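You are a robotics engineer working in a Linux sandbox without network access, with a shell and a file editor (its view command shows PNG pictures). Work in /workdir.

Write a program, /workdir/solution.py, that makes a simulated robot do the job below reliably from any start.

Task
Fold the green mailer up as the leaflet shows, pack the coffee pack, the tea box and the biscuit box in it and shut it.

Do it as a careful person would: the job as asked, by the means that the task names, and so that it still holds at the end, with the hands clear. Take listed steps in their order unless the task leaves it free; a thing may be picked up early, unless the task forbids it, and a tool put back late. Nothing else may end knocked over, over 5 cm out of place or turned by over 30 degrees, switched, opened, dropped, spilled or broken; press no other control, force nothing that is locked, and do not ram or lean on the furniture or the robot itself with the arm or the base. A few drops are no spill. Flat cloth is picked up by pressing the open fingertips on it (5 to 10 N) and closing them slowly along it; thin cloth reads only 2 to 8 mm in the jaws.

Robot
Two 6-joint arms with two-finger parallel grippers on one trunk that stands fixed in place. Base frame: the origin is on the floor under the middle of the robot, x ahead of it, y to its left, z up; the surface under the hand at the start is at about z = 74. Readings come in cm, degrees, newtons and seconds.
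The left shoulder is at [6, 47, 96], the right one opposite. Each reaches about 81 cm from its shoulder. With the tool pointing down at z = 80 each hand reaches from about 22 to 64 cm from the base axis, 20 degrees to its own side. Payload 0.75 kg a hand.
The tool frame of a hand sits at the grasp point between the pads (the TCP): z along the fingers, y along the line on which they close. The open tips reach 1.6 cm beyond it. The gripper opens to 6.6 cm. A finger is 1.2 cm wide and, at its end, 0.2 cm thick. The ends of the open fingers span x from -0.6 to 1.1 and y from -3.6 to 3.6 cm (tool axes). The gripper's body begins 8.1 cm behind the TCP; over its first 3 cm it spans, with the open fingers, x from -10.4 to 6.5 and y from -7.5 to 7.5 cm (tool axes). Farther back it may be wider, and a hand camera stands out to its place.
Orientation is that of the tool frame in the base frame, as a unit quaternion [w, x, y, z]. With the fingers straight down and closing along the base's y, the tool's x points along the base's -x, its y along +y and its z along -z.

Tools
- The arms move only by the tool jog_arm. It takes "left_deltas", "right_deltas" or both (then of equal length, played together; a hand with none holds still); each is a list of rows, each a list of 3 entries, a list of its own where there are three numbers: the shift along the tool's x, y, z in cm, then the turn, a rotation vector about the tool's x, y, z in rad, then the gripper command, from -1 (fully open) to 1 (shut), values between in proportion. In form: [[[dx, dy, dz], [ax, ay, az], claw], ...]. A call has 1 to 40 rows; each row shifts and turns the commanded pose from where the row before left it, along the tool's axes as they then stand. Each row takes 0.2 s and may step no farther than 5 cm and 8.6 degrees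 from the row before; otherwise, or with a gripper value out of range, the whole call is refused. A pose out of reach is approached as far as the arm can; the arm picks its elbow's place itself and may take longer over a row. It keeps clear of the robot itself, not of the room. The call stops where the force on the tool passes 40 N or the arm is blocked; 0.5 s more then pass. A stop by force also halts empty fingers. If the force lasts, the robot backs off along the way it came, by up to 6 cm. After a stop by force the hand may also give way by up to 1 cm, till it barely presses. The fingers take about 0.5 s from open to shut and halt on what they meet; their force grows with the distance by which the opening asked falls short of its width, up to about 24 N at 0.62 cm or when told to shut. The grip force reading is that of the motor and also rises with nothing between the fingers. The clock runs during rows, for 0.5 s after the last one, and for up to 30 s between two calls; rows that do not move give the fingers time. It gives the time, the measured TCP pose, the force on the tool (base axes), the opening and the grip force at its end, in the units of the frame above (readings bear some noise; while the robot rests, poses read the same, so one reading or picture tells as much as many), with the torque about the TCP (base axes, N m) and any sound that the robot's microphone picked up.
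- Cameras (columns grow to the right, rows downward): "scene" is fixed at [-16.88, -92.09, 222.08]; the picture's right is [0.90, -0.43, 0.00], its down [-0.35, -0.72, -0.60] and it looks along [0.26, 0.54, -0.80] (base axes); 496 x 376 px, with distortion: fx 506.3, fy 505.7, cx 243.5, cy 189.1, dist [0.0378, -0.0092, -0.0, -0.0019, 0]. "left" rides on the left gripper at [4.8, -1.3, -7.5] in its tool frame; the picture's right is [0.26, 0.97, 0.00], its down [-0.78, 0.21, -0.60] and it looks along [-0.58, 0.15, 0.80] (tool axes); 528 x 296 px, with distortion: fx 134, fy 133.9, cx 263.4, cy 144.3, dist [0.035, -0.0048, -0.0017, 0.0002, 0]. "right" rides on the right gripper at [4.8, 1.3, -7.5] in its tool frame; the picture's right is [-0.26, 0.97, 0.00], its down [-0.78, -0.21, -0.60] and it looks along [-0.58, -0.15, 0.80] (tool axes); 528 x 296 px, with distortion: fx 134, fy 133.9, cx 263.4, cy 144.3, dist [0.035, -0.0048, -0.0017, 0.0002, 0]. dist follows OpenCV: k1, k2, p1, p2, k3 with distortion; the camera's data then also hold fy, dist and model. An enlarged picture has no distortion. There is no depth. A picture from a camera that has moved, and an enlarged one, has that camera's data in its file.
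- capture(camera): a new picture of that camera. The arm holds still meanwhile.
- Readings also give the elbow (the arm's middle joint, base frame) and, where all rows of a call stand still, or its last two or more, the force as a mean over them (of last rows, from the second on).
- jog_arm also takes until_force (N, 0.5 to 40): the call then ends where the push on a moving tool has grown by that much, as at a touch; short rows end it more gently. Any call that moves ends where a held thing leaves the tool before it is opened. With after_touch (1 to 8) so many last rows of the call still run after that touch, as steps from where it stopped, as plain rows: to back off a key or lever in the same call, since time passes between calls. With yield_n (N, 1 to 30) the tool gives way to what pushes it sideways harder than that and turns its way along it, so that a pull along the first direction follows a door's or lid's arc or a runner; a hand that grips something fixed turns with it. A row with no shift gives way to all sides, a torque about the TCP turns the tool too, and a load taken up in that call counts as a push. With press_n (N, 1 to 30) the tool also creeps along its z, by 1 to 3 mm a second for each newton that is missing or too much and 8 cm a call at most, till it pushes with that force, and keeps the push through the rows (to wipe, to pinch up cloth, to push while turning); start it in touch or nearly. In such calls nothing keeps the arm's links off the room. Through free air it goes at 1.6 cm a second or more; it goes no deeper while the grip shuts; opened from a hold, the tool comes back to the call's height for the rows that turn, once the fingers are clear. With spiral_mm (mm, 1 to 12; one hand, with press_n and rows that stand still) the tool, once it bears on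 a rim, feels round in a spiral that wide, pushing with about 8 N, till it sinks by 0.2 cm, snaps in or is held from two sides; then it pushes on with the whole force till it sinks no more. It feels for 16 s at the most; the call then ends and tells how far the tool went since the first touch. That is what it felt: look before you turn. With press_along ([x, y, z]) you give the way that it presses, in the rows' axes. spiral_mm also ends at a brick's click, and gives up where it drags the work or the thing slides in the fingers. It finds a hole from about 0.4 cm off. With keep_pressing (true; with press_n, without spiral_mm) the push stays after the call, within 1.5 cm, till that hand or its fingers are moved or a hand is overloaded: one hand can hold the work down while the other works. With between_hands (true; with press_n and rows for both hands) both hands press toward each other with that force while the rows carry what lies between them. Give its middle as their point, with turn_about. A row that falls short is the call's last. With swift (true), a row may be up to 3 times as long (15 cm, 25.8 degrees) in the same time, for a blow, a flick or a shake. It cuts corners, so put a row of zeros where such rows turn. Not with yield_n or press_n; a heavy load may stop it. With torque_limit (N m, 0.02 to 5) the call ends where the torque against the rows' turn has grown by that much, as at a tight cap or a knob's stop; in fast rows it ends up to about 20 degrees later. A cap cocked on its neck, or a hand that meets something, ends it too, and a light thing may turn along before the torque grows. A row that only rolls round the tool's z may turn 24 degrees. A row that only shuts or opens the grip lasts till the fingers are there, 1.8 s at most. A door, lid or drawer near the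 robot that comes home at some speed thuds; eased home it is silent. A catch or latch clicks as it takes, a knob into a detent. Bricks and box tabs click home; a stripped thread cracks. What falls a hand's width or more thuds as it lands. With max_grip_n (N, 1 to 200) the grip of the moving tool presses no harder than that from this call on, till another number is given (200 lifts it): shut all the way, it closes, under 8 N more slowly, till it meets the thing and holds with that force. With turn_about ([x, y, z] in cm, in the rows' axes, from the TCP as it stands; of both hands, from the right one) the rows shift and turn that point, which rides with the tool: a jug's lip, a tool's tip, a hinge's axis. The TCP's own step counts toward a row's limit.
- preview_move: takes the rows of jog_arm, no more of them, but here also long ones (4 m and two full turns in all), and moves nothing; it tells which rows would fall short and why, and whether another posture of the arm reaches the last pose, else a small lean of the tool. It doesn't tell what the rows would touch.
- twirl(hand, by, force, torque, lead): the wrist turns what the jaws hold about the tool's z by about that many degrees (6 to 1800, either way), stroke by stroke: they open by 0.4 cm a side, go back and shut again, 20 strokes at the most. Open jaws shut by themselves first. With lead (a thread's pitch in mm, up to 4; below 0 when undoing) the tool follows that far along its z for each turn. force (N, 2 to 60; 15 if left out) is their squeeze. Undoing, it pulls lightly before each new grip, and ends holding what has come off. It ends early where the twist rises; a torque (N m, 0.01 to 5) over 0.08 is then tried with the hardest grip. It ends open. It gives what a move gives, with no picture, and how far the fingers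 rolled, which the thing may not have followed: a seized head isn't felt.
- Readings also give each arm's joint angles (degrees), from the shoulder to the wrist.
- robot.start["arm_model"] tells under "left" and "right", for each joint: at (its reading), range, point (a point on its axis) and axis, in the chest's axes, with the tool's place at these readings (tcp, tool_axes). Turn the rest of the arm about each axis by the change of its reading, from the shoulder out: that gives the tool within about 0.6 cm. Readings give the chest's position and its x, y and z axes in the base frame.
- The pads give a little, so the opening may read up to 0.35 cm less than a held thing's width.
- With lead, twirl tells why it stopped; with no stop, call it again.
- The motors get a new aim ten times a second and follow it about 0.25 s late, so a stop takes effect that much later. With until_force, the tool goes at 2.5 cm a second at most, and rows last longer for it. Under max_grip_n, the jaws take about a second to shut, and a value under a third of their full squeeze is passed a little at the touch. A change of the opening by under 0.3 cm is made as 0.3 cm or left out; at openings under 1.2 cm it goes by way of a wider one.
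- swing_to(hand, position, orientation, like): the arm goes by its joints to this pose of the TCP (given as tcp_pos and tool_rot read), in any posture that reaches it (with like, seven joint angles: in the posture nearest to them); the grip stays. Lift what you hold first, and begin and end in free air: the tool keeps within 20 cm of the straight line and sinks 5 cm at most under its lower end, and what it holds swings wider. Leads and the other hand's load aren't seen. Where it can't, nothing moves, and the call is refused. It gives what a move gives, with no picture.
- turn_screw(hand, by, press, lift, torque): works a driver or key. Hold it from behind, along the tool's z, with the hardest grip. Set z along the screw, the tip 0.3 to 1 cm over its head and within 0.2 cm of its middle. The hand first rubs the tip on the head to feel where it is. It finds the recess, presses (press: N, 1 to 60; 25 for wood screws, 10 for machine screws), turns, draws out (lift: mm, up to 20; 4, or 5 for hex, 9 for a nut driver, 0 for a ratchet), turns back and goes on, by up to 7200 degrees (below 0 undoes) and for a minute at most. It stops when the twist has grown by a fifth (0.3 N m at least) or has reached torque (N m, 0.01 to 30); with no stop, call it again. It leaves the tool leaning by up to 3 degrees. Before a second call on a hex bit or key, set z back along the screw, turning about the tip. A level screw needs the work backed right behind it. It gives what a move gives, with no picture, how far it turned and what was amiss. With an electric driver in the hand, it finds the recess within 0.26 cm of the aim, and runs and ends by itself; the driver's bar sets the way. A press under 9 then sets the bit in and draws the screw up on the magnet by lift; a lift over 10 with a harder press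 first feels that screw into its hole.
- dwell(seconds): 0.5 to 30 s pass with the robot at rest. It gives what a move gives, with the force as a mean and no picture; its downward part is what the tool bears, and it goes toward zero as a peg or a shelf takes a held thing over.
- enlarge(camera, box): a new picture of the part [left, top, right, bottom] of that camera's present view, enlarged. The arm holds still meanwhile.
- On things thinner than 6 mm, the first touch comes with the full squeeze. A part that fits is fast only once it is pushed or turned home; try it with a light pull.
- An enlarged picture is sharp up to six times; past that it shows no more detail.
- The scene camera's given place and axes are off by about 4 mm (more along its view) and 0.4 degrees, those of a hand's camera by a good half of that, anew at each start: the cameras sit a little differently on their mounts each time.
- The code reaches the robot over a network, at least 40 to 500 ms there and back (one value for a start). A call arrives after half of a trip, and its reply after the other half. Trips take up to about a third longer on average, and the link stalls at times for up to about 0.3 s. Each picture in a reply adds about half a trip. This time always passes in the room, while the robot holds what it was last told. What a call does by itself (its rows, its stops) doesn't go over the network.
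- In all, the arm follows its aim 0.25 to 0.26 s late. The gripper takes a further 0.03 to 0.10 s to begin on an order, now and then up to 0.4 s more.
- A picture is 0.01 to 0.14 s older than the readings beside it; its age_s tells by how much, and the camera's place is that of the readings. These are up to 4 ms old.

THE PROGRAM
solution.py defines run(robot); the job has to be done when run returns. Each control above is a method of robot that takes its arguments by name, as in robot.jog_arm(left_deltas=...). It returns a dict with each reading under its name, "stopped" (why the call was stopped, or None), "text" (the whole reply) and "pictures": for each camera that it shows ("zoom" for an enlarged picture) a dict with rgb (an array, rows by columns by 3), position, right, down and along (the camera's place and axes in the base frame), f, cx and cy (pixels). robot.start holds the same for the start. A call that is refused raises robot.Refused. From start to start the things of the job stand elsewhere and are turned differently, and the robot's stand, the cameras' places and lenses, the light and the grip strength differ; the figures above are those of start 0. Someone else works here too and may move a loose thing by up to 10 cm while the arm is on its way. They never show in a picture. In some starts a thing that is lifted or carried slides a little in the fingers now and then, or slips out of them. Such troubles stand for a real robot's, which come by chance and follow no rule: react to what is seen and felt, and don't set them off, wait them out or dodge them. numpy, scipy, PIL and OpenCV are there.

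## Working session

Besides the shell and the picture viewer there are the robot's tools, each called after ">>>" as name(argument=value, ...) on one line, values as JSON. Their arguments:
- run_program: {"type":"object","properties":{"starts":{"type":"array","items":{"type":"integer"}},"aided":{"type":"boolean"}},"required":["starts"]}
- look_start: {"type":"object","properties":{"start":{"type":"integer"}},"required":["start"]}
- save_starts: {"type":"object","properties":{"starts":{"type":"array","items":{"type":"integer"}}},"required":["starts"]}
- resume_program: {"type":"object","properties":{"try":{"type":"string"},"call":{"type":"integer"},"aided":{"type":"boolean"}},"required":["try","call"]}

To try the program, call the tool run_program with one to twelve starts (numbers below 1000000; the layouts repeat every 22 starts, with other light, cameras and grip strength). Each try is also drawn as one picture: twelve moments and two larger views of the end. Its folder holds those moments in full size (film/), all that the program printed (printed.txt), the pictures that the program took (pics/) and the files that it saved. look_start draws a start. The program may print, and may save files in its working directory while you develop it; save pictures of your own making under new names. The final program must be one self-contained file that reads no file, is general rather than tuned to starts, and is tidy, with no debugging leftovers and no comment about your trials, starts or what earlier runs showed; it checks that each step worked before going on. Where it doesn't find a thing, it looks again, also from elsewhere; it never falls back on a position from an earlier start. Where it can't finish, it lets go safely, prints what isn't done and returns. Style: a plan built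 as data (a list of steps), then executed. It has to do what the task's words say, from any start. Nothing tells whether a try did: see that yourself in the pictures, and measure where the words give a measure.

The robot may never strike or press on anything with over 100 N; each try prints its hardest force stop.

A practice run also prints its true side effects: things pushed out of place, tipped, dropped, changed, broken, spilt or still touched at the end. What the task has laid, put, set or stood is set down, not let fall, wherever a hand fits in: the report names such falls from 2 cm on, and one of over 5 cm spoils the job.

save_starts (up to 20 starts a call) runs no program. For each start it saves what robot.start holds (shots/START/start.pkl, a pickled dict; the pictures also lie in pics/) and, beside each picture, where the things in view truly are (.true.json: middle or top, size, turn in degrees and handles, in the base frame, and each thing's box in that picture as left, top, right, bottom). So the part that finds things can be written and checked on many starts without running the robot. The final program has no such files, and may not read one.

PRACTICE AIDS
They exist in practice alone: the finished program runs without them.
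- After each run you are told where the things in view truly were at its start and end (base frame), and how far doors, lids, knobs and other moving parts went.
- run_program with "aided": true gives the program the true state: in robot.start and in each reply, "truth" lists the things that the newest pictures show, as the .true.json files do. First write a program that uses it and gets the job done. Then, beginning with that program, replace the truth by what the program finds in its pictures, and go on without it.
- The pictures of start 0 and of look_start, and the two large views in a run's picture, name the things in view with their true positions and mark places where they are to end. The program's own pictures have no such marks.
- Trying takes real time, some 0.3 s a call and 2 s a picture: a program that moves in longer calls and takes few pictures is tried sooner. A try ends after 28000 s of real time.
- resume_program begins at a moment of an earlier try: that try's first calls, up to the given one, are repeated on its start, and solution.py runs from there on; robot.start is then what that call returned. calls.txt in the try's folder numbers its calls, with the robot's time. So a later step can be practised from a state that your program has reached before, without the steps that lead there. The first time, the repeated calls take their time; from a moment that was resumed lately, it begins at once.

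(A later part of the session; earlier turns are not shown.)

>>> run_program(starts=[5], aided=true)

```text
start 5: the program ran to its end; ended at 89 s after 45 calls; force stops 0; side effects: none; picture: runs/058_start5/film.png
truly, at the start (base frame, cm): green mailer middle [28.8, 5.4, 74.1], turned -80.0 degrees; coffee pack middle [33.4, 35.1, 75.6], turned -163.0 degrees; green mailer inside top [29.2, 5.5, 74.3], turned -80.0 degrees; tea box middle [45.6, 30.5, 75.5], turned -164.0 degrees; biscuit box middle [27.5, -37.1, 75.3], turned -123.0 degrees; green mailer right outer wall middle [31.1, -7.9, 74.1], turned to 0.0 degrees (shut 90.0, open 0.0); green mailer right back ear middle [40.0, -5.6, 74.1], turned to 0.0 degrees (shut 90.0, open 0.0); green mailer right wall top middle [31.7, -11.3, 74.1], turned to 0.0 degrees (shut 90.0, open 0.0); green mailer right inner wall middle [32.3, -14.7, 74.1], turned to 0.0 degrees (shut 90.0, open 0.0); green mailer right front ear middle [22.0, -8.7, 74.1], turned to -0.0 degrees (shut 90.0, open 0.0); green mailer back wall middle [38.0, 7.0, 74.1], turned to -0.0 degrees (shut 90.0, open 0.0); green mailer right lid wing middle [49.1, -2.8, 74.1], turned to 0.0 degrees (shut 90.0, open 0.0); green mailer front wall middle [19.7, 3.9, 74.1], turned to 0.0 degrees (shut 90.0, open 0.0); green mailer left back ear middle [35.7, 19.5, 74.1], turned to 0.0 degrees (shut 90.0, open 0.0); green mailer lid middle [47.0, 8.5, 74.1], turned to -0.0 degrees (shut 90.0, open 0.0); green mailer left inner wall middle [25.4, 25.5, 74.1], turned to 0.0 degrees (shut 90.0, open 0.0)
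truly, at the end (base frame, cm): green mailer middle [28.8, 5.4, 74.1], turned -80.0 degrees; coffee pack middle [33.4, 35.1, 75.6], turned -163.0 degrees; green mailer inside top [29.2, 5.5, 74.3], turned -80.0 degrees; tea box middle [45.6, 30.5, 75.5], turned -164.0 degrees; biscuit box middle [27.5, -37.1, 75.3], turned -123.0 degrees; green mailer left inner wall middle [25.4, 25.5, 74.1], turned to 0.0 degrees (shut 90.0, open 0.0); green mailer left wall top middle [26.0, 22.2, 74.1], turned to 0.0 degrees (shut 90.0, open 0.0); green mailer left outer wall middle [26.5, 18.7, 74.1], turned to 0.0 degrees (shut 90.0, open 0.0); green mailer left back ear middle [35.7, 19.5, 74.1], turned to 0.0 degrees (shut 90.0, open 0.0); green mailer left front ear middle [17.6, 16.4, 74.1], turned to -0.0 degrees (shut 90.0, open 0.0); green mailer right inner wall middle [32.3, -14.7, 74.1], turned to 0.0 degrees (shut 90.0, open 0.0)
truly, parts that move: green mailer right outer wall turns from 90 (shut) to 0 (open) degrees: 0 at the start, 0 to 0 on the way, 0 at the end; green mailer right back ear turns from 90 (shut) to 0 (open) degrees: 0 at the start, 0 to 0 on the way, 0 at the end; green mailer right wall top turns from 90 (shut) to 0 (open) degrees: 0 at the start, 0 to 0 on the way, 0 at the end; green mailer right inner wall turns from 90 (shut) to 0 (open) degrees: 0 at the start, 0 to 0 on the way, 0 at the end; green mailer right front ear turns from 90 (shut) to 0 (open) degrees: -0 at the start, -0 to -0 on the way, -0 at the end; green mailer back wall turns from 90 (shut) to 0 (open) degrees: -0 at the start, -0 to -0 on the way, -0 at the end; green mailer right lid wing turns from 90 (shut) to 0 (open) degrees: 0 at the start, 0 to 0 on the way, 0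 at the end; green mailer front wall turns from 90 (shut) to 0 (open) degrees: 0 at the start, 0 to 0 on the way, 0 at the end
```

```bash
cd /workdir && cat runs/058_start5/log.txt; cat runs/058_start5/printed.txt | tail -30; wc -l src/*.py
```

```text
[0] find the blank and the goods  t=0
   cal [30.  8.  5.] [29.17  5.07  9.29] off [ 0.37 -0.33 -0.71] [0.98 0.98 0.98 0.99] [array([ 0.06,  0.2 , -0.1 ,  1.04, -1.7 , -2.05]), array([ 0.53,  0.65, -0.39, -3.32,  0.64,  1.48])]
orm
    print(f"[{DEV.n}] {step.name}  t={now[time]:.0f}"); _perform(job,step)
                                                          ~~~~~~~~^^^^^^^^^^
  File "solution.py", line 1672, in perform
    if not attempt(step.name, lambda: step.act(job)):
           ~~~~~~~^^^^^^^^^^^^^^^^^^^^^^^^^^^^^^^^^^
  File "solution.py", line 1663, in attempt
    action()
    ~~~~~~^^
  File "solution.py", line 1672, in <lambda>
    if not attempt(step.name, lambda: step.act(job)):
                                      ~~~~~~~~^^^^^
  File "solution.py", line 958, in survey
    self.find(name, [scene.correct(self.scene_errors)] + views[4::5])
    ~~~~~~~~~^^^^^^^^^^^^^^^^^^^^^^^^^^^^^^^^^^^^^^^^^^^^^^^^^^^^^^^^
  File "solution.py", line 1009, in find
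    if views and self.recognise(name, views, *table):
                 ~~~~~~~~~~~~~~^^^^^^^^^^^^^^^^^^^^^
  File "solution.py", line 1770, in recognise
    ok=_rec(s,name,views,xs,ys); g=s.goods.get(name); e=
  File "solution.py", line 1003, in recognise
    self.goods[name] = guesses[scores[1] > scores[0] + 0.04]
                       ~~~~~~~^^^^^^^^^^^^^^^^^^^^^^^^^^^^^^
TypeError: list indices must be integers or slices, not numpy.bool

calls 45 pics 22 real 70 cpu 20
  384 src/a_core.py
  161 src/b_box.py
  299 src/c_see.py
  278 src/d_skill.py
  101 src/dev.py
  200 src/e_fold.py
  256 src/f_pack.py
  128 src/g_plan.py
 1807 total
```

```bash
cd /workdir && cat src/a_core.py src/b_box.py
```

```text
"""Folds a roll-end mailer from its flat blank, packs three goods in it and shuts it.

Lengths are in cm and angles in degrees. The box frame has its origin on the table under the
middle of the mailer's floor: u runs toward the lid, v to the left, w up.
"""
import re
from collections import Counter, namedtuple
from itertools import product

import cv2
import numpy as np
from scipy.ndimage import map_coordinates
from scipy.optimize import least_squares
from scipy.spatial import ConvexHull
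from scipy.spatial.distance import cdist
from scipy.spatial.transform import Rotation

TABLE = 74.0
HANDS = ('left', 'right')
SIDE = {'left': 1, 'right': -1}
OTHER = {'left': 'right', 'right': 'left'}
OPEN, SHUT = -1.0, 1.0
X, Y, Z = np.eye(3)


class Trouble(Exception):
    """A step did not go as planned."""


# ---------------------------------------------------------------- geometry

def vec(*a):
    return np.array(a, float)


def unit(v):
    return np.asarray(v, float) / np.linalg.norm(v)


def cos(deg):
    return np.cos(np.radians(deg))


def sin(deg):
    return np.sin(np.radians(deg))


def turn(axis, deg):
    """Matrix of a turn about an axis."""
    return cv2.Rodrigues(unit(axis) * np.radians(deg))[0]


def turn_by(degs):
    """Matrix of a rotation vector given in degrees."""
    return cv2.Rodrigues(np.radians(np.asarray(degs, float)))[0]


def rotvec(R):
    return Rotation.from_matrix(R).as_rotvec()


def lean(toward, deg, spin=0.0):
    """Fingers down, the wrist leaning by deg toward an azimuth, then rolled by spin.

    With no spin the jaws close level and the hand's camera is on the lower side."""
    d = vec(cos(toward), sin(toward), 0)
    z = -d * sin(deg) - Z * cos(deg)
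    x = d * cos(deg) - Z * sin(deg)
    return np.column_stack([x, np.cross(z, x), z]) @ turn(Z, spin)


DOWN = lean(180, 0)


def tilt(toward_u, toward_v, roll=0.0):
    """Fingers down, rolled about the upright, then with the wrist leaning toward u and v.

    With no roll the jaws close along v and the hand's camera is on the side of -u."""
    return turn_by([-toward_v, toward_u, 0]) @ turn(Z, roll) @ DOWN


def mirrored(hand, R):
    """Tool axes given for the left hand, for either hand."""
    m = np.diag([1.0, SIDE[hand], 1.0])
    return m @ R @ m


# push is the force, in newtons and base axes, that the fingertips are to exert on what they touch.
Pose = namedtuple('Pose', 'p R grip push', defaults=[np.zeros(3)])


def backed(pose, by):
    """The pose drawn back along the fingers."""
    return pose._replace(p=pose.p - by * pose.R[:, 2], push=np.zeros(3))


def shifted(pose, by):
    return pose._replace(p=pose.p + by, push=np.zeros(3))


def jaw_gap(grip):
    return 3.3 * (1 - grip)


def fingertip(grip=SHUT, finger=0):
    return vec(0.2, finger * (jaw_gap(grip) / 2 + 0.1), 1.6)


def grip_for(gap):
    return float(np.clip(1 - gap / 3.3, OPEN, SHUT))


# ---------------------------------------------------------------- arms

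class Arm:
    """Kinematics of one arm, with the errors that part its true pose from its readings."""

    UPPER, FORE, HAND, CRANK = 30.59, 30.0, 20.0, 11.31
    LOW = vec(-170, -100, 5, -170, -100, -172)
    HIGH = vec(170, 68, 172, 170, 122, 172)
    TOOL = np.array([[0, 0, 1.0], [0, 1, 0], [-1, 0, 0]])
    GIVE = vec(0.38, 0.2, 0.2, 0.45, 0.3, 0.8)  # degrees for one N m
    # Spread of the errors: joint zeros, stand's tilt, stand's place, camera's turn, camera's place.
    SPREAD = vec(1, 1.2, 1.2, 3, 2.5, 2.5, .3, .3, .3, .3, .15, .25, .25, .25, .22, .15, .25)

    def __init__(self, name):
        self.name = name
        self.mirror = np.diag([1.0, -SIDE[name], 1.0])
        self.shoulder = vec(6, 47 * SIDE[name], 96)
        self.errors = np.zeros(17)
        self.lag = Lag()

    def links(self, q):
        """Elbow, wrist, tool place and tool axes for joint angles."""
        rise, dip = 90 - q[1] - self.CRANK, q[1] + q[2] - 90
        out = vec(cos(q[0]), sin(q[0]), 0)
        elbow = self.UPPER * (out * cos(rise) + Z * sin(rise))
        wrist = elbow + self.FORE * (out * cos(dip) - Z * sin(dip))
        R = turn(Z, q[0]) @ turn(Y, dip) @ turn(X, q[3]) @ turn(Y, q[4]) @ turn(X, q[5]) @ self.TOOL
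        m, s = self.mirror, self.shoulder
        return s + m @ elbow, s + m @ wrist, s + m @ (wrist + self.HAND * R[:, 2]), m @ R @ m

    def read_pose(self, q):
        return self.links(q)[2:]

    def true_pose(self, q, errors=None):
        e = self.errors if errors is None else errors
        p, R = self.read_pose(q + e[:6])
        tilt = turn_by([e[6], e[7], 0])
        return self.shoulder + tilt @ (p - self.shoulder) + e[8:11], tilt @ R

    def joints_for(self, p, R, near=None, bend=0):
        """The readings at which the tool truly has this pose; None if there are none."""
        e, m = self.errors, self.mirror
        tilt = turn_by([e[6], e[7], 0]).T
        R = m @ tilt @ R @ m
        d = m @ tilt @ (p - e[8:11] - self.shoulder) - self.HAND * R[:, 2]
        reach, far = np.hypot(d[0], d[1]), np.linalg.norm(d)
        if far > self.UPPER + self.FORE - 0.1:
            return None
        swing = np.degrees(np.arctan2(d[1], d[0]))
        rise = np.degrees(np.arctan2(d[2], reach)
                          + np.arccos((self.UPPER ** 2 + far ** 2 - self.FORE ** 2) / (2 * self.UPPER * far)))
        dip = np.degrees(np.arctan2(self.UPPER * sin(rise) - d[2], reach - self.UPPER * cos(rise)))
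        M = (turn(Z, swing) @ turn(Y, dip)).T @ R @ self.TOOL.T
        a, b, c = np.degrees([np.arctan2(M[1, 0], -M[2, 0]), np.arccos(np.clip(M[0, 0], -1, 1)),
                              np.arctan2(M[0, 1], M[0, 2])])
        wrists = [vec(a, b, c), vec(a % 360 - 180, -b, c % 360 - 180)]
        if bend:
            wrist = wrists[bend < 0]
        elif near is None:
            wrist = min(wrists, key=lambda w: abs(w[0]))
        else:
            wrists = [w + 360 * np.round((near[3:] - w) / 360) for w in wrists]
            wrist = min(wrists, key=lambda w: np.abs(w - near[3:]).sum())
        shoulder = 90 - rise - self.CRANK
        q = np.r_[swing, shoulder, dip + 90 - shoulder, wrist] - e[:6]
        return q if (q > self.LOW).all() and (q < self.HIGH).all() else None

    def has_play(self, pose):
        """Whether a pose is reached with every joint well inside its range."""
        q = self.joints_for(pose.p, pose.R)
        return q is not None and np.minimum(q - self.LOW, self.HIGH - q).min() > 8

    def strain(self, q, push):
        """How far the joints' aim must lie beyond q for the fingertips to exert a force."""
        if not push.any():
            return np.zeros(6)
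        work = [push @ (p + R @ fingertip()) for p, R in map(self.read_pose, [q, *(q + 0.01 * np.eye(6))])]
        return self.GIVE * (np.array(work[1:]) - work[0]) / np.radians(0.01) / 100

    def load(self, q):
        """Rough share of its full weight that each joint bears."""
        dip = q[1] + q[2] - 90
        hand = self.mirror @ self.links(q)[3][:, 2]
        out, across = vec(cos(q[0]), sin(q[0]), 0), vec(-sin(q[0]), cos(q[0]), 0)
        elbow = 0.75 * cos(dip) + 0.25 * hand @ out
        return vec(0, 0.55 * sin(q[1] + self.CRANK) + 0.5 * elbow, elbow,
                   hand @ across * cos(dip), hand @ out * cos(q[3]), 0)


class Lag:
    """How far each joint comes to rest off its aim, by its load and the way it last went."""

    GUESS = np.array([[0, 0, -.15, 0], [.1, .5, -.5, -.5], [0, 0, -.45, 0],
                      [0, 0, -.2, 0], [0, 0, -.2, 0], [0, 0, -.3, 0]])
    TRUST = vec(0.3, 0.15, 0.5, 0.5)

    def __init__(self):
        self.weight = np.tile(np.diag(self.TRUST), (6, 1, 1))
        self.moment = self.GUESS * self.TRUST
        self.gain = self.GUESS.copy()

    @staticmethod
    def terms(load, way):
        return np.column_stack([np.ones(6), load, way, way * load])

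    def expect(self, load, way):
        return (self.terms(load, way) * self.gain).sum(1)

    def learn(self, load, way, found):
        t = self.terms(load, way)
        self.weight += t[:, :, None] * t[:, None, :]
        self.moment += t * found[:, None]
        self.gain = np.linalg.solve(self.weight, self.moment[:, :, None])[:, :, 0]


class Rig:
    """Moves the hands along true paths, making up for the arms' errors and friction."""

    ROWS = 40

    def __init__(self, robot):
        self.robot = robot
        self.arms = {h: Arm(h) for h in HANDS}
        self.now = robot.start
        self.aim, self.goal, self.push, self.way, self.turned_at = {}, {}, {}, {}, {}
        self.grip = {h: OPEN for h in HANDS}
        self.astray = set()
        self.clicks = 0
        for h in HANDS:
            self.adopt(h)

    def call(self, name, **args):
        try:
            reply = getattr(self.robot, name)(**args)
        except self.robot.Refused as refusal:
            raise Trouble(f'{name} was refused: {refusal}') from None
        if 'left_joint angles' in reply:
            self.now = reply
        self.clicks += sum(line.count('click') for line in reply['text'].splitlines() if line.startswith('heard'))
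        return reply

    def wait(self, seconds):
        self.call('dwell', seconds=seconds)

    def joints(self, hand):
        return np.delete(np.array(self.now[hand + '_joint angles'], float), 2)

    def pose(self, hand):
        """Where the tool truly is."""
        return Pose(*self.arms[hand].true_pose(self.joints(hand)), self.grip[hand])

    def tip(self, hand, finger=0):
        pose = self.pose(hand)
        return pose.p + pose.R @ fingertip(pose.grip, finger)

    def target(self, hand):
        """Where the tool was last sent."""
        return Pose(*self.arms[hand].true_pose(self.goal[hand]), self.grip[hand])

    def gap(self, hand):
        return self.now[hand + '_grip_width']

    def adopt(self, hand):
        """Takes the pose that is read, less its sag, as the pose that is commanded."""
        arm, q = self.arms[hand], self.joints(hand)
        self.aim[hand], self.goal[hand] = arm.read_pose(q - 0.8 * arm.lag.expect(arm.load(q), np.zeros(6))), q
        self.push[hand], self.way[hand], self.turned_at[hand] = np.zeros(3), np.zeros(6), q
        self.astray.add(hand)

    def swing(self, hand, q):
        """Sends an arm through free air by an absolute command, so that its aim is known exactly."""
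        p, R = self.arms[hand].read_pose(q)
        reply = self.call('swing_to', hand=hand, position=p.tolist(), like=np.insert(q, 2, 0).tolist(),
                          orientation=np.roll(Rotation.from_matrix(R).as_quat(), 1).tolist())
        self.adopt(hand)
        if reply['stopped']:
            raise Trouble(f"the {hand} arm was stopped: {reply['stopped']}")
        self.aim[hand], self.goal[hand] = (p, R), q
        self.astray.discard(hand)

    def solve(self, hand, pose, near=None, bend=0):
        q = self.arms[hand].joints_for(pose.p, pose.R, near, bend)
        if q is None:
            raise Trouble(f'the {hand} hand cannot reach {np.round(pose.p)}')
        return q

    def line(self, hand, q0, end, count):
        """Joint angles at so many even steps of the straight way to a pose."""
        p0, R0 = self.arms[hand].true_pose(q0)
        spin, qs = np.degrees(rotvec(R0.T @ end.R)), [q0]
        for t in np.linspace(0, 1, count + 1)[1:]:
            qs.append(self.solve(hand, Pose(p0 + (end.p - p0) * t, R0 @ turn_by(spin * t), end.grip), qs[-1]))
        return qs

    def rows_for(self, hand, qs, step, turn_step):
        """How many rows a way needs that is given by evenly spaced joint angles."""
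        poses = [self.arms[hand].read_pose(q) for q in qs]
        return (len(qs) - 1) * max(max(np.linalg.norm(p1 - p) / step,
                                       np.degrees(np.linalg.norm(rotvec(R.T @ R1))) / turn_step,
                                       np.abs(q1 - q).max() / 12)
                                   for (p, R), (p1, R1), q, q1 in zip(poses, poses[1:], qs, qs[1:]))

    def move(self, paths, step=3.0, turn_step=6.0, rest=0, **options):
        """Takes each hand through its poses in straight lines, the hands keeping pace."""
        paths = {h: [w] if isinstance(w, Pose) else list(w) for h, w in paths.items()}
        tracks = {h: [(self.goal[h], self.grip[h], self.push[h])] for h in paths}
        for i in range(max(map(len, paths.values()))):
            ends = {h: w[min(i, len(w) - 1)] for h, w in paths.items()}
            count = max(max(self.rows_for(h, self.line(h, tracks[h][-1][0], end, 6), step, turn_step),
                            np.linalg.norm(end.push - tracks[h][-1][2]) / 4, 1) for h, end in ends.items())
            count = int(np.ceil(count - 1e-3))
            for h, end in ends.items():
                q0, _, push0 = tracks[h][-1]
                pushes = np.linspace(push0, end.push, count + 1)
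                tracks[h] += [(q, end.grip, push) for q, push in zip(self.line(h, q0, end, count), pushes)][1:]
        self.play({h: t[1:] + t[-1:] * rest for h, t in tracks.items()}, **options)

    def steer(self, routes, grips, **options):
        """Takes each arm evenly through its sets of joint angles."""
        tracks = {h: [self.goal[h]] for h in routes}
        for i in range(max(map(len, routes.values()))):
            ends = {h: r[min(i, len(r) - 1)] for h, r in routes.items()}
            count = max(self.rows_for(h, np.linspace(tracks[h][-1], q, 13), 3.5, 7.0) for h, q in ends.items())
            for h, q in ends.items():
                tracks[h] += list(np.linspace(tracks[h][-1], q, int(count) + 2)[1:])
        self.play({h: [(q, grips[h], np.zeros(3)) for q in t[1:] + t[-1:]] for h, t in tracks.items()}, **options)

    def row(self, hand, goal, grip, push):
        """The row that takes a hand's joints on to their goal."""
        arm = self.arms[hand]
        q = goal + arm.strain(goal, push)
        went = q - self.turned_at[hand]
        moved = np.abs(went) > 0.1
        self.way[hand] = np.where(moved, np.sign(went), self.way[hand])
        self.turned_at[hand] = q - np.clip(went, -0.1, 0.1)
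        p0, R0 = self.aim[hand]
        p, R = arm.read_pose(q - arm.lag.expect(arm.load(q), self.way[hand]))
        shift, spin = R0.T @ (p - p0), rotvec(R0.T @ R)
        shift *= min(1, 4.95 / (np.linalg.norm(shift) + 1e-9))
        spin *= min(1, np.radians(8.5) / (np.linalg.norm(spin) + 1e-9))
        self.aim[hand] = p0 + R0 @ shift, R0 @ turn_by(np.degrees(spin))
        self.goal[hand], self.grip[hand], self.push[hand] = goal, grip, push
        return [shift.tolist(), spin.tolist(), float(grip)]

    def play(self, tracks, carrying=False, **options):
        """Sends the tracks as rows.

        Card that slips off a fingertip does not end them, and a push that comes out too hard is eased."""
        length, first, stops, ease = len(next(iter(tracks.values()))), 0, 0, 1.0
        while first < length:
            rows = {h + '_deltas': [self.row(h, q, grip, ease * push) for q, grip, push in t[first:first + self.ROWS]]
                    for h, t in tracks.items()}
            stopped = self.call('jog_arm', **rows, **options)['stopped']
            if not stopped:
                first += self.ROWS
                continue
            row, stops = re.search(r'row (\d+)', stopped), stops + 1
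            first = min(first + (int(row[1]) - 1 if row else 0), length - 1)
            for h in HANDS:
                self.grip[h] = tracks.setdefault(h, [(self.goal[h], self.grip[h], self.push[h])] * length)[first][1]
                self.adopt(h)
            hardest = max(np.linalg.norm(t[first][2]) for h, t in tracks.items() if OTHER[h] + ' hand)' not in stopped)
            if 'force on the tool' in stopped and ease * hardest > 15:
                ease *= 0.7
            elif 'left the tool' not in stopped or carrying or stops > 8:
                raise Trouble(f'an arm was stopped: {stopped}')

    def learn(self, hand):
        """Notes how far a hand at rest in free air is off its aim."""
        arm, goal = self.arms[hand], self.goal[hand]
        load, way = arm.load(goal), self.way[hand]
        arm.lag.learn(load, way, self.joints(hand) - goal + arm.lag.expect(load, way))


# ---------------------------------------------------------------- the mailer

CARD = 0.3
Panel = namedtuple('Panel', 'parent pivot axis outline')


def blank_panels():
    """The panels of the flat blank, each with the crease on which it hangs."""
    def both(half):
        return np.array(half + [(u, -v) for u, v in half[::-1]])

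    notch = [(-12.45 + 1.07 * cos(a), 1.07 * sin(a)) for a in (15, 45, 70, 90)]
    corner = [(27.75 + 2.3 * sin(a), 6.45 + 2.3 * cos(a)) for a in (0, 22, 45, 68, 90)]
    ear = np.array([(6.45, 10.02), (6.47, 15.33), (6.87, 15.7), (10.65, 15.7), (11.95, 13.2), (12.13, 10.02)])
    wing = np.array([(12.65, 9.25), (12.82, 10.08), (13.25, 10.92), (14.02, 11.92), (14.8, 12.58),
                     (16.12, 13.58), (17.7, 14.55), (21.87, 14.55), (23.72, 9.25)])
    outer = np.array([(-6.28, 10.3), (-6.28, 16.65), (6.28, 16.65), (6.28, 10.3)])
    top = np.array([(-5.85, 16.65), (-5.83, 17.32), (5.83, 17.32), (5.85, 16.65)])
    inner = np.array([(-5.83, 17.32), (-5.58, 23.42), (5.58, 23.42), (5.83, 17.32)])
    panels = {
        'floor': Panel(None, None, None, both([(-6.15, 10.3), (6.15, 10.3)])),
        'front wall': Panel('floor', (-6.15, 0), Y, both(notch + [(-12.45, 10.02), (-6.15, 10.02)])),
        'back wall': Panel('floor', (6.15, 0), -Y, both([(6.15, 10.02), (12.45, 10.02)])),
        'lid': Panel('back wall', (12.45, 0), -Y, both([(12.45, 9.25), (24.42, 9.25)])),
        'flap': Panel('lid', (24.42, 0), -Y, both([(24.42, 8.75)] + corner)),
    }
    for side, s in SIDE.items():
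        panels[side + ' front ear'] = Panel('front wall', (0, s * 10.0), s * X, ear * (-1, s))
        panels[side + ' back ear'] = Panel('back wall', (0, s * 10.0), s * X, ear * (1, s))
        panels[side + ' wing'] = Panel('lid', (0, s * 9.18), s * X, wing * (1, s))
        panels[side + ' outer wall'] = Panel('floor', (0, s * 10.32), s * X, outer * (1, s))
        panels[side + ' wall top'] = Panel(side + ' outer wall', (0, s * 16.62), s * X, top * (1, s))
        panels[side + ' inner wall'] = Panel(side + ' wall top', (0, s * 17.32), s * X, inner * (1, s))
    return panels


PANELS = blank_panels()


HULLS = {name: ConvexHull(panel.outline).equations for name, panel in PANELS.items()}


class Thing:
    """Something that lies at a place: x, y and the turn of its u axis."""

    def __init__(self, place, height=TABLE):
        self.place = np.array(place, float)
        self.origin, self.R = vec(place[0], place[1], height), turn(Z, place[2])

    def point(self, *uvw):
        return self.origin + self.R @ vec(*uvw)

    def local(self, p):
        return (p - self.origin) @ self.R

    def pose(self, uvw, R, grip=SHUT, finger=0, push=(0, 0, 0)):
        """The tool pose that puts a fingertip at a point; point, axes and push in the thing's frame.

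        finger is 1 or -1 for the finger on that side of the tool's y, 0 for the middle."""
        R = self.R @ R
        return Pose(self.point(*uvw) - R @ fingertip(grip, finger), R, grip, self.R @ vec(*push))

    def on_the_way(self, place, count):
        """The thing at so many even steps of its way to a place."""
        return [self.at(p) for p in np.linspace(self.place, place, count + 1)[1:]]


class Mailer(Thing):
    """Where the mailer lies and how far each of its creases is folded."""

    def __init__(self, place, folds=None):
        super().__init__(place)
        self.folds = {**dict.fromkeys(PANELS, 0.0), **(folds or {})}
        self.frames = {'floor': (self.R, self.origin)}
        for name, panel in list(PANELS.items())[1:]:
            R, pivot = turn(panel.axis, self.folds[name]), vec(*panel.pivot, CARD / 2)
            R0, t0 = self.frames[panel.parent]
            self.frames[name] = R0 @ R, t0 + R0 @ (pivot - R @ pivot)

    def at(self, place):
        return Mailer(place, self.folds)

    def but(self, folds):
        return Mailer(self.place, {**self.folds, **folds})

    def spot(self, panel, u, v, inward=0.0):
        """Where a point of the flat blank has got to, in the box frame."""
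        R, t = self.frames[panel]
        return self.local(t + R @ vec(u, v, CARD / 2 + inward))

    def axes(self, panel):
        """How a panel has turned, in the box frame."""
        return self.R.T @ self.frames[panel][0]

    def faces(self):
        return [t + PANELS[name].outline @ R[:, :2].T + R[:, 2] * CARD / 2 for name, (R, t) in self.frames.items()]

    def distance(self, points):
        """How far each point is from the nearest panel."""
        nearest = np.inf
        for name, (R, t) in self.frames.items():
            p, hull = (points - t) @ R, HULLS[name]
            beside = np.maximum((p[:, :2] @ hull[:, :2].T + hull[:, 2]).max(1), 0)
            nearest = np.minimum(nearest, np.hypot(beside, p[:, 2] - CARD / 2))
        return nearest


SIZES = {'tea box': (8.5, 5.0, 3.0), 'biscuit box': (9.0, 4.8, 2.6), 'coffee pack': (8.8, 5.2, 3.2)}


class Good(Thing):
    """One of the goods, with its length along u; base is the height of its bottom over the table."""

    def __init__(self, name, place, base=0.0, size=None):
        super().__init__(place, TABLE + base)
        self.name, self.base, self.size = name, base, vec(*(SIZES[name] if size is None else size))

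    def at(self, place, base=None):
        return Good(self.name, place, self.base if base is None else base, self.size)

    def corners(self):
        return self.origin + (np.array(list(product((-0.5, 0.5), (-0.5, 0.5), (0, 1)))) * self.size) @ self.R.T

    def faces(self):
        return [self.corners()]

    def distance(self, points):
        beyond = np.abs(self.local(points) - Z * self.size / 2) - self.size / 2
        return np.linalg.norm(np.maximum(beyond, 0), axis=1)


# ---------------------------------------------------------------- room to move

def hand_points(grip):
    """Points on the hull of a hand, in its tool frame."""
    half = jaw_gap(grip) / 2
    finger = [(0.2, 0.1, 1.6), *product((-1.3, 1.2), (0, 1.3), [-1]), *product((-2.3, 1.6), (0, 2.6), [-3.5]),
              *product((-2.9, 2.6), (0, 2.6), [-6])]
    return np.array([(x, s * (half + y), z) for x, y, z in finger for s in (1, -1)]
                    + list(product((-1.8, 1.8), np.linspace(-7.5, 7.5, 7), (-8.1, -10.3)))
                    + list(product((4, 6.5), (-2.5, 0, 2.5), (-7.3, -9.7)))
                    + list(product((-11.4, -8.5, -5.5), (-2.2, 2.2), (-8.4, -12)))
                    + list(product((-2.6, 2.6), (-2.6, 2.6), (-13, -16, -19, -22))))


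def arm_points(arm, q, grip):
    """Points on the hull of a hand and its forearm, in the base frame."""
    p, R = arm.true_pose(q)
    elbow, wrist = arm.links(q + arm.errors[:6])[:2]
    forearm = np.linspace(wrist, elbow, 8)[:, None] + 3.2 * np.vstack([np.eye(3), -np.eye(3)])
    return np.vstack([p + hand_points(grip) @ R.T, forearm.reshape(-1, 3)])


def room_distance(points):
    """How far each point is from the table, the robot's base plate, the leaflet and the side wall."""
    x, y, z = points.T
    plate = np.hypot(np.maximum(x - 17.2, 0), np.maximum(z - 84.2, 0)) + np.minimum(np.maximum(x - 17.2, z - 84.2), 0)
    leaflet = 0.83 * (62 + 0.68 * (z - TABLE) - x)
    return np.minimum.reduce([z - TABLE, plate, leaflet, 60 - y])
```

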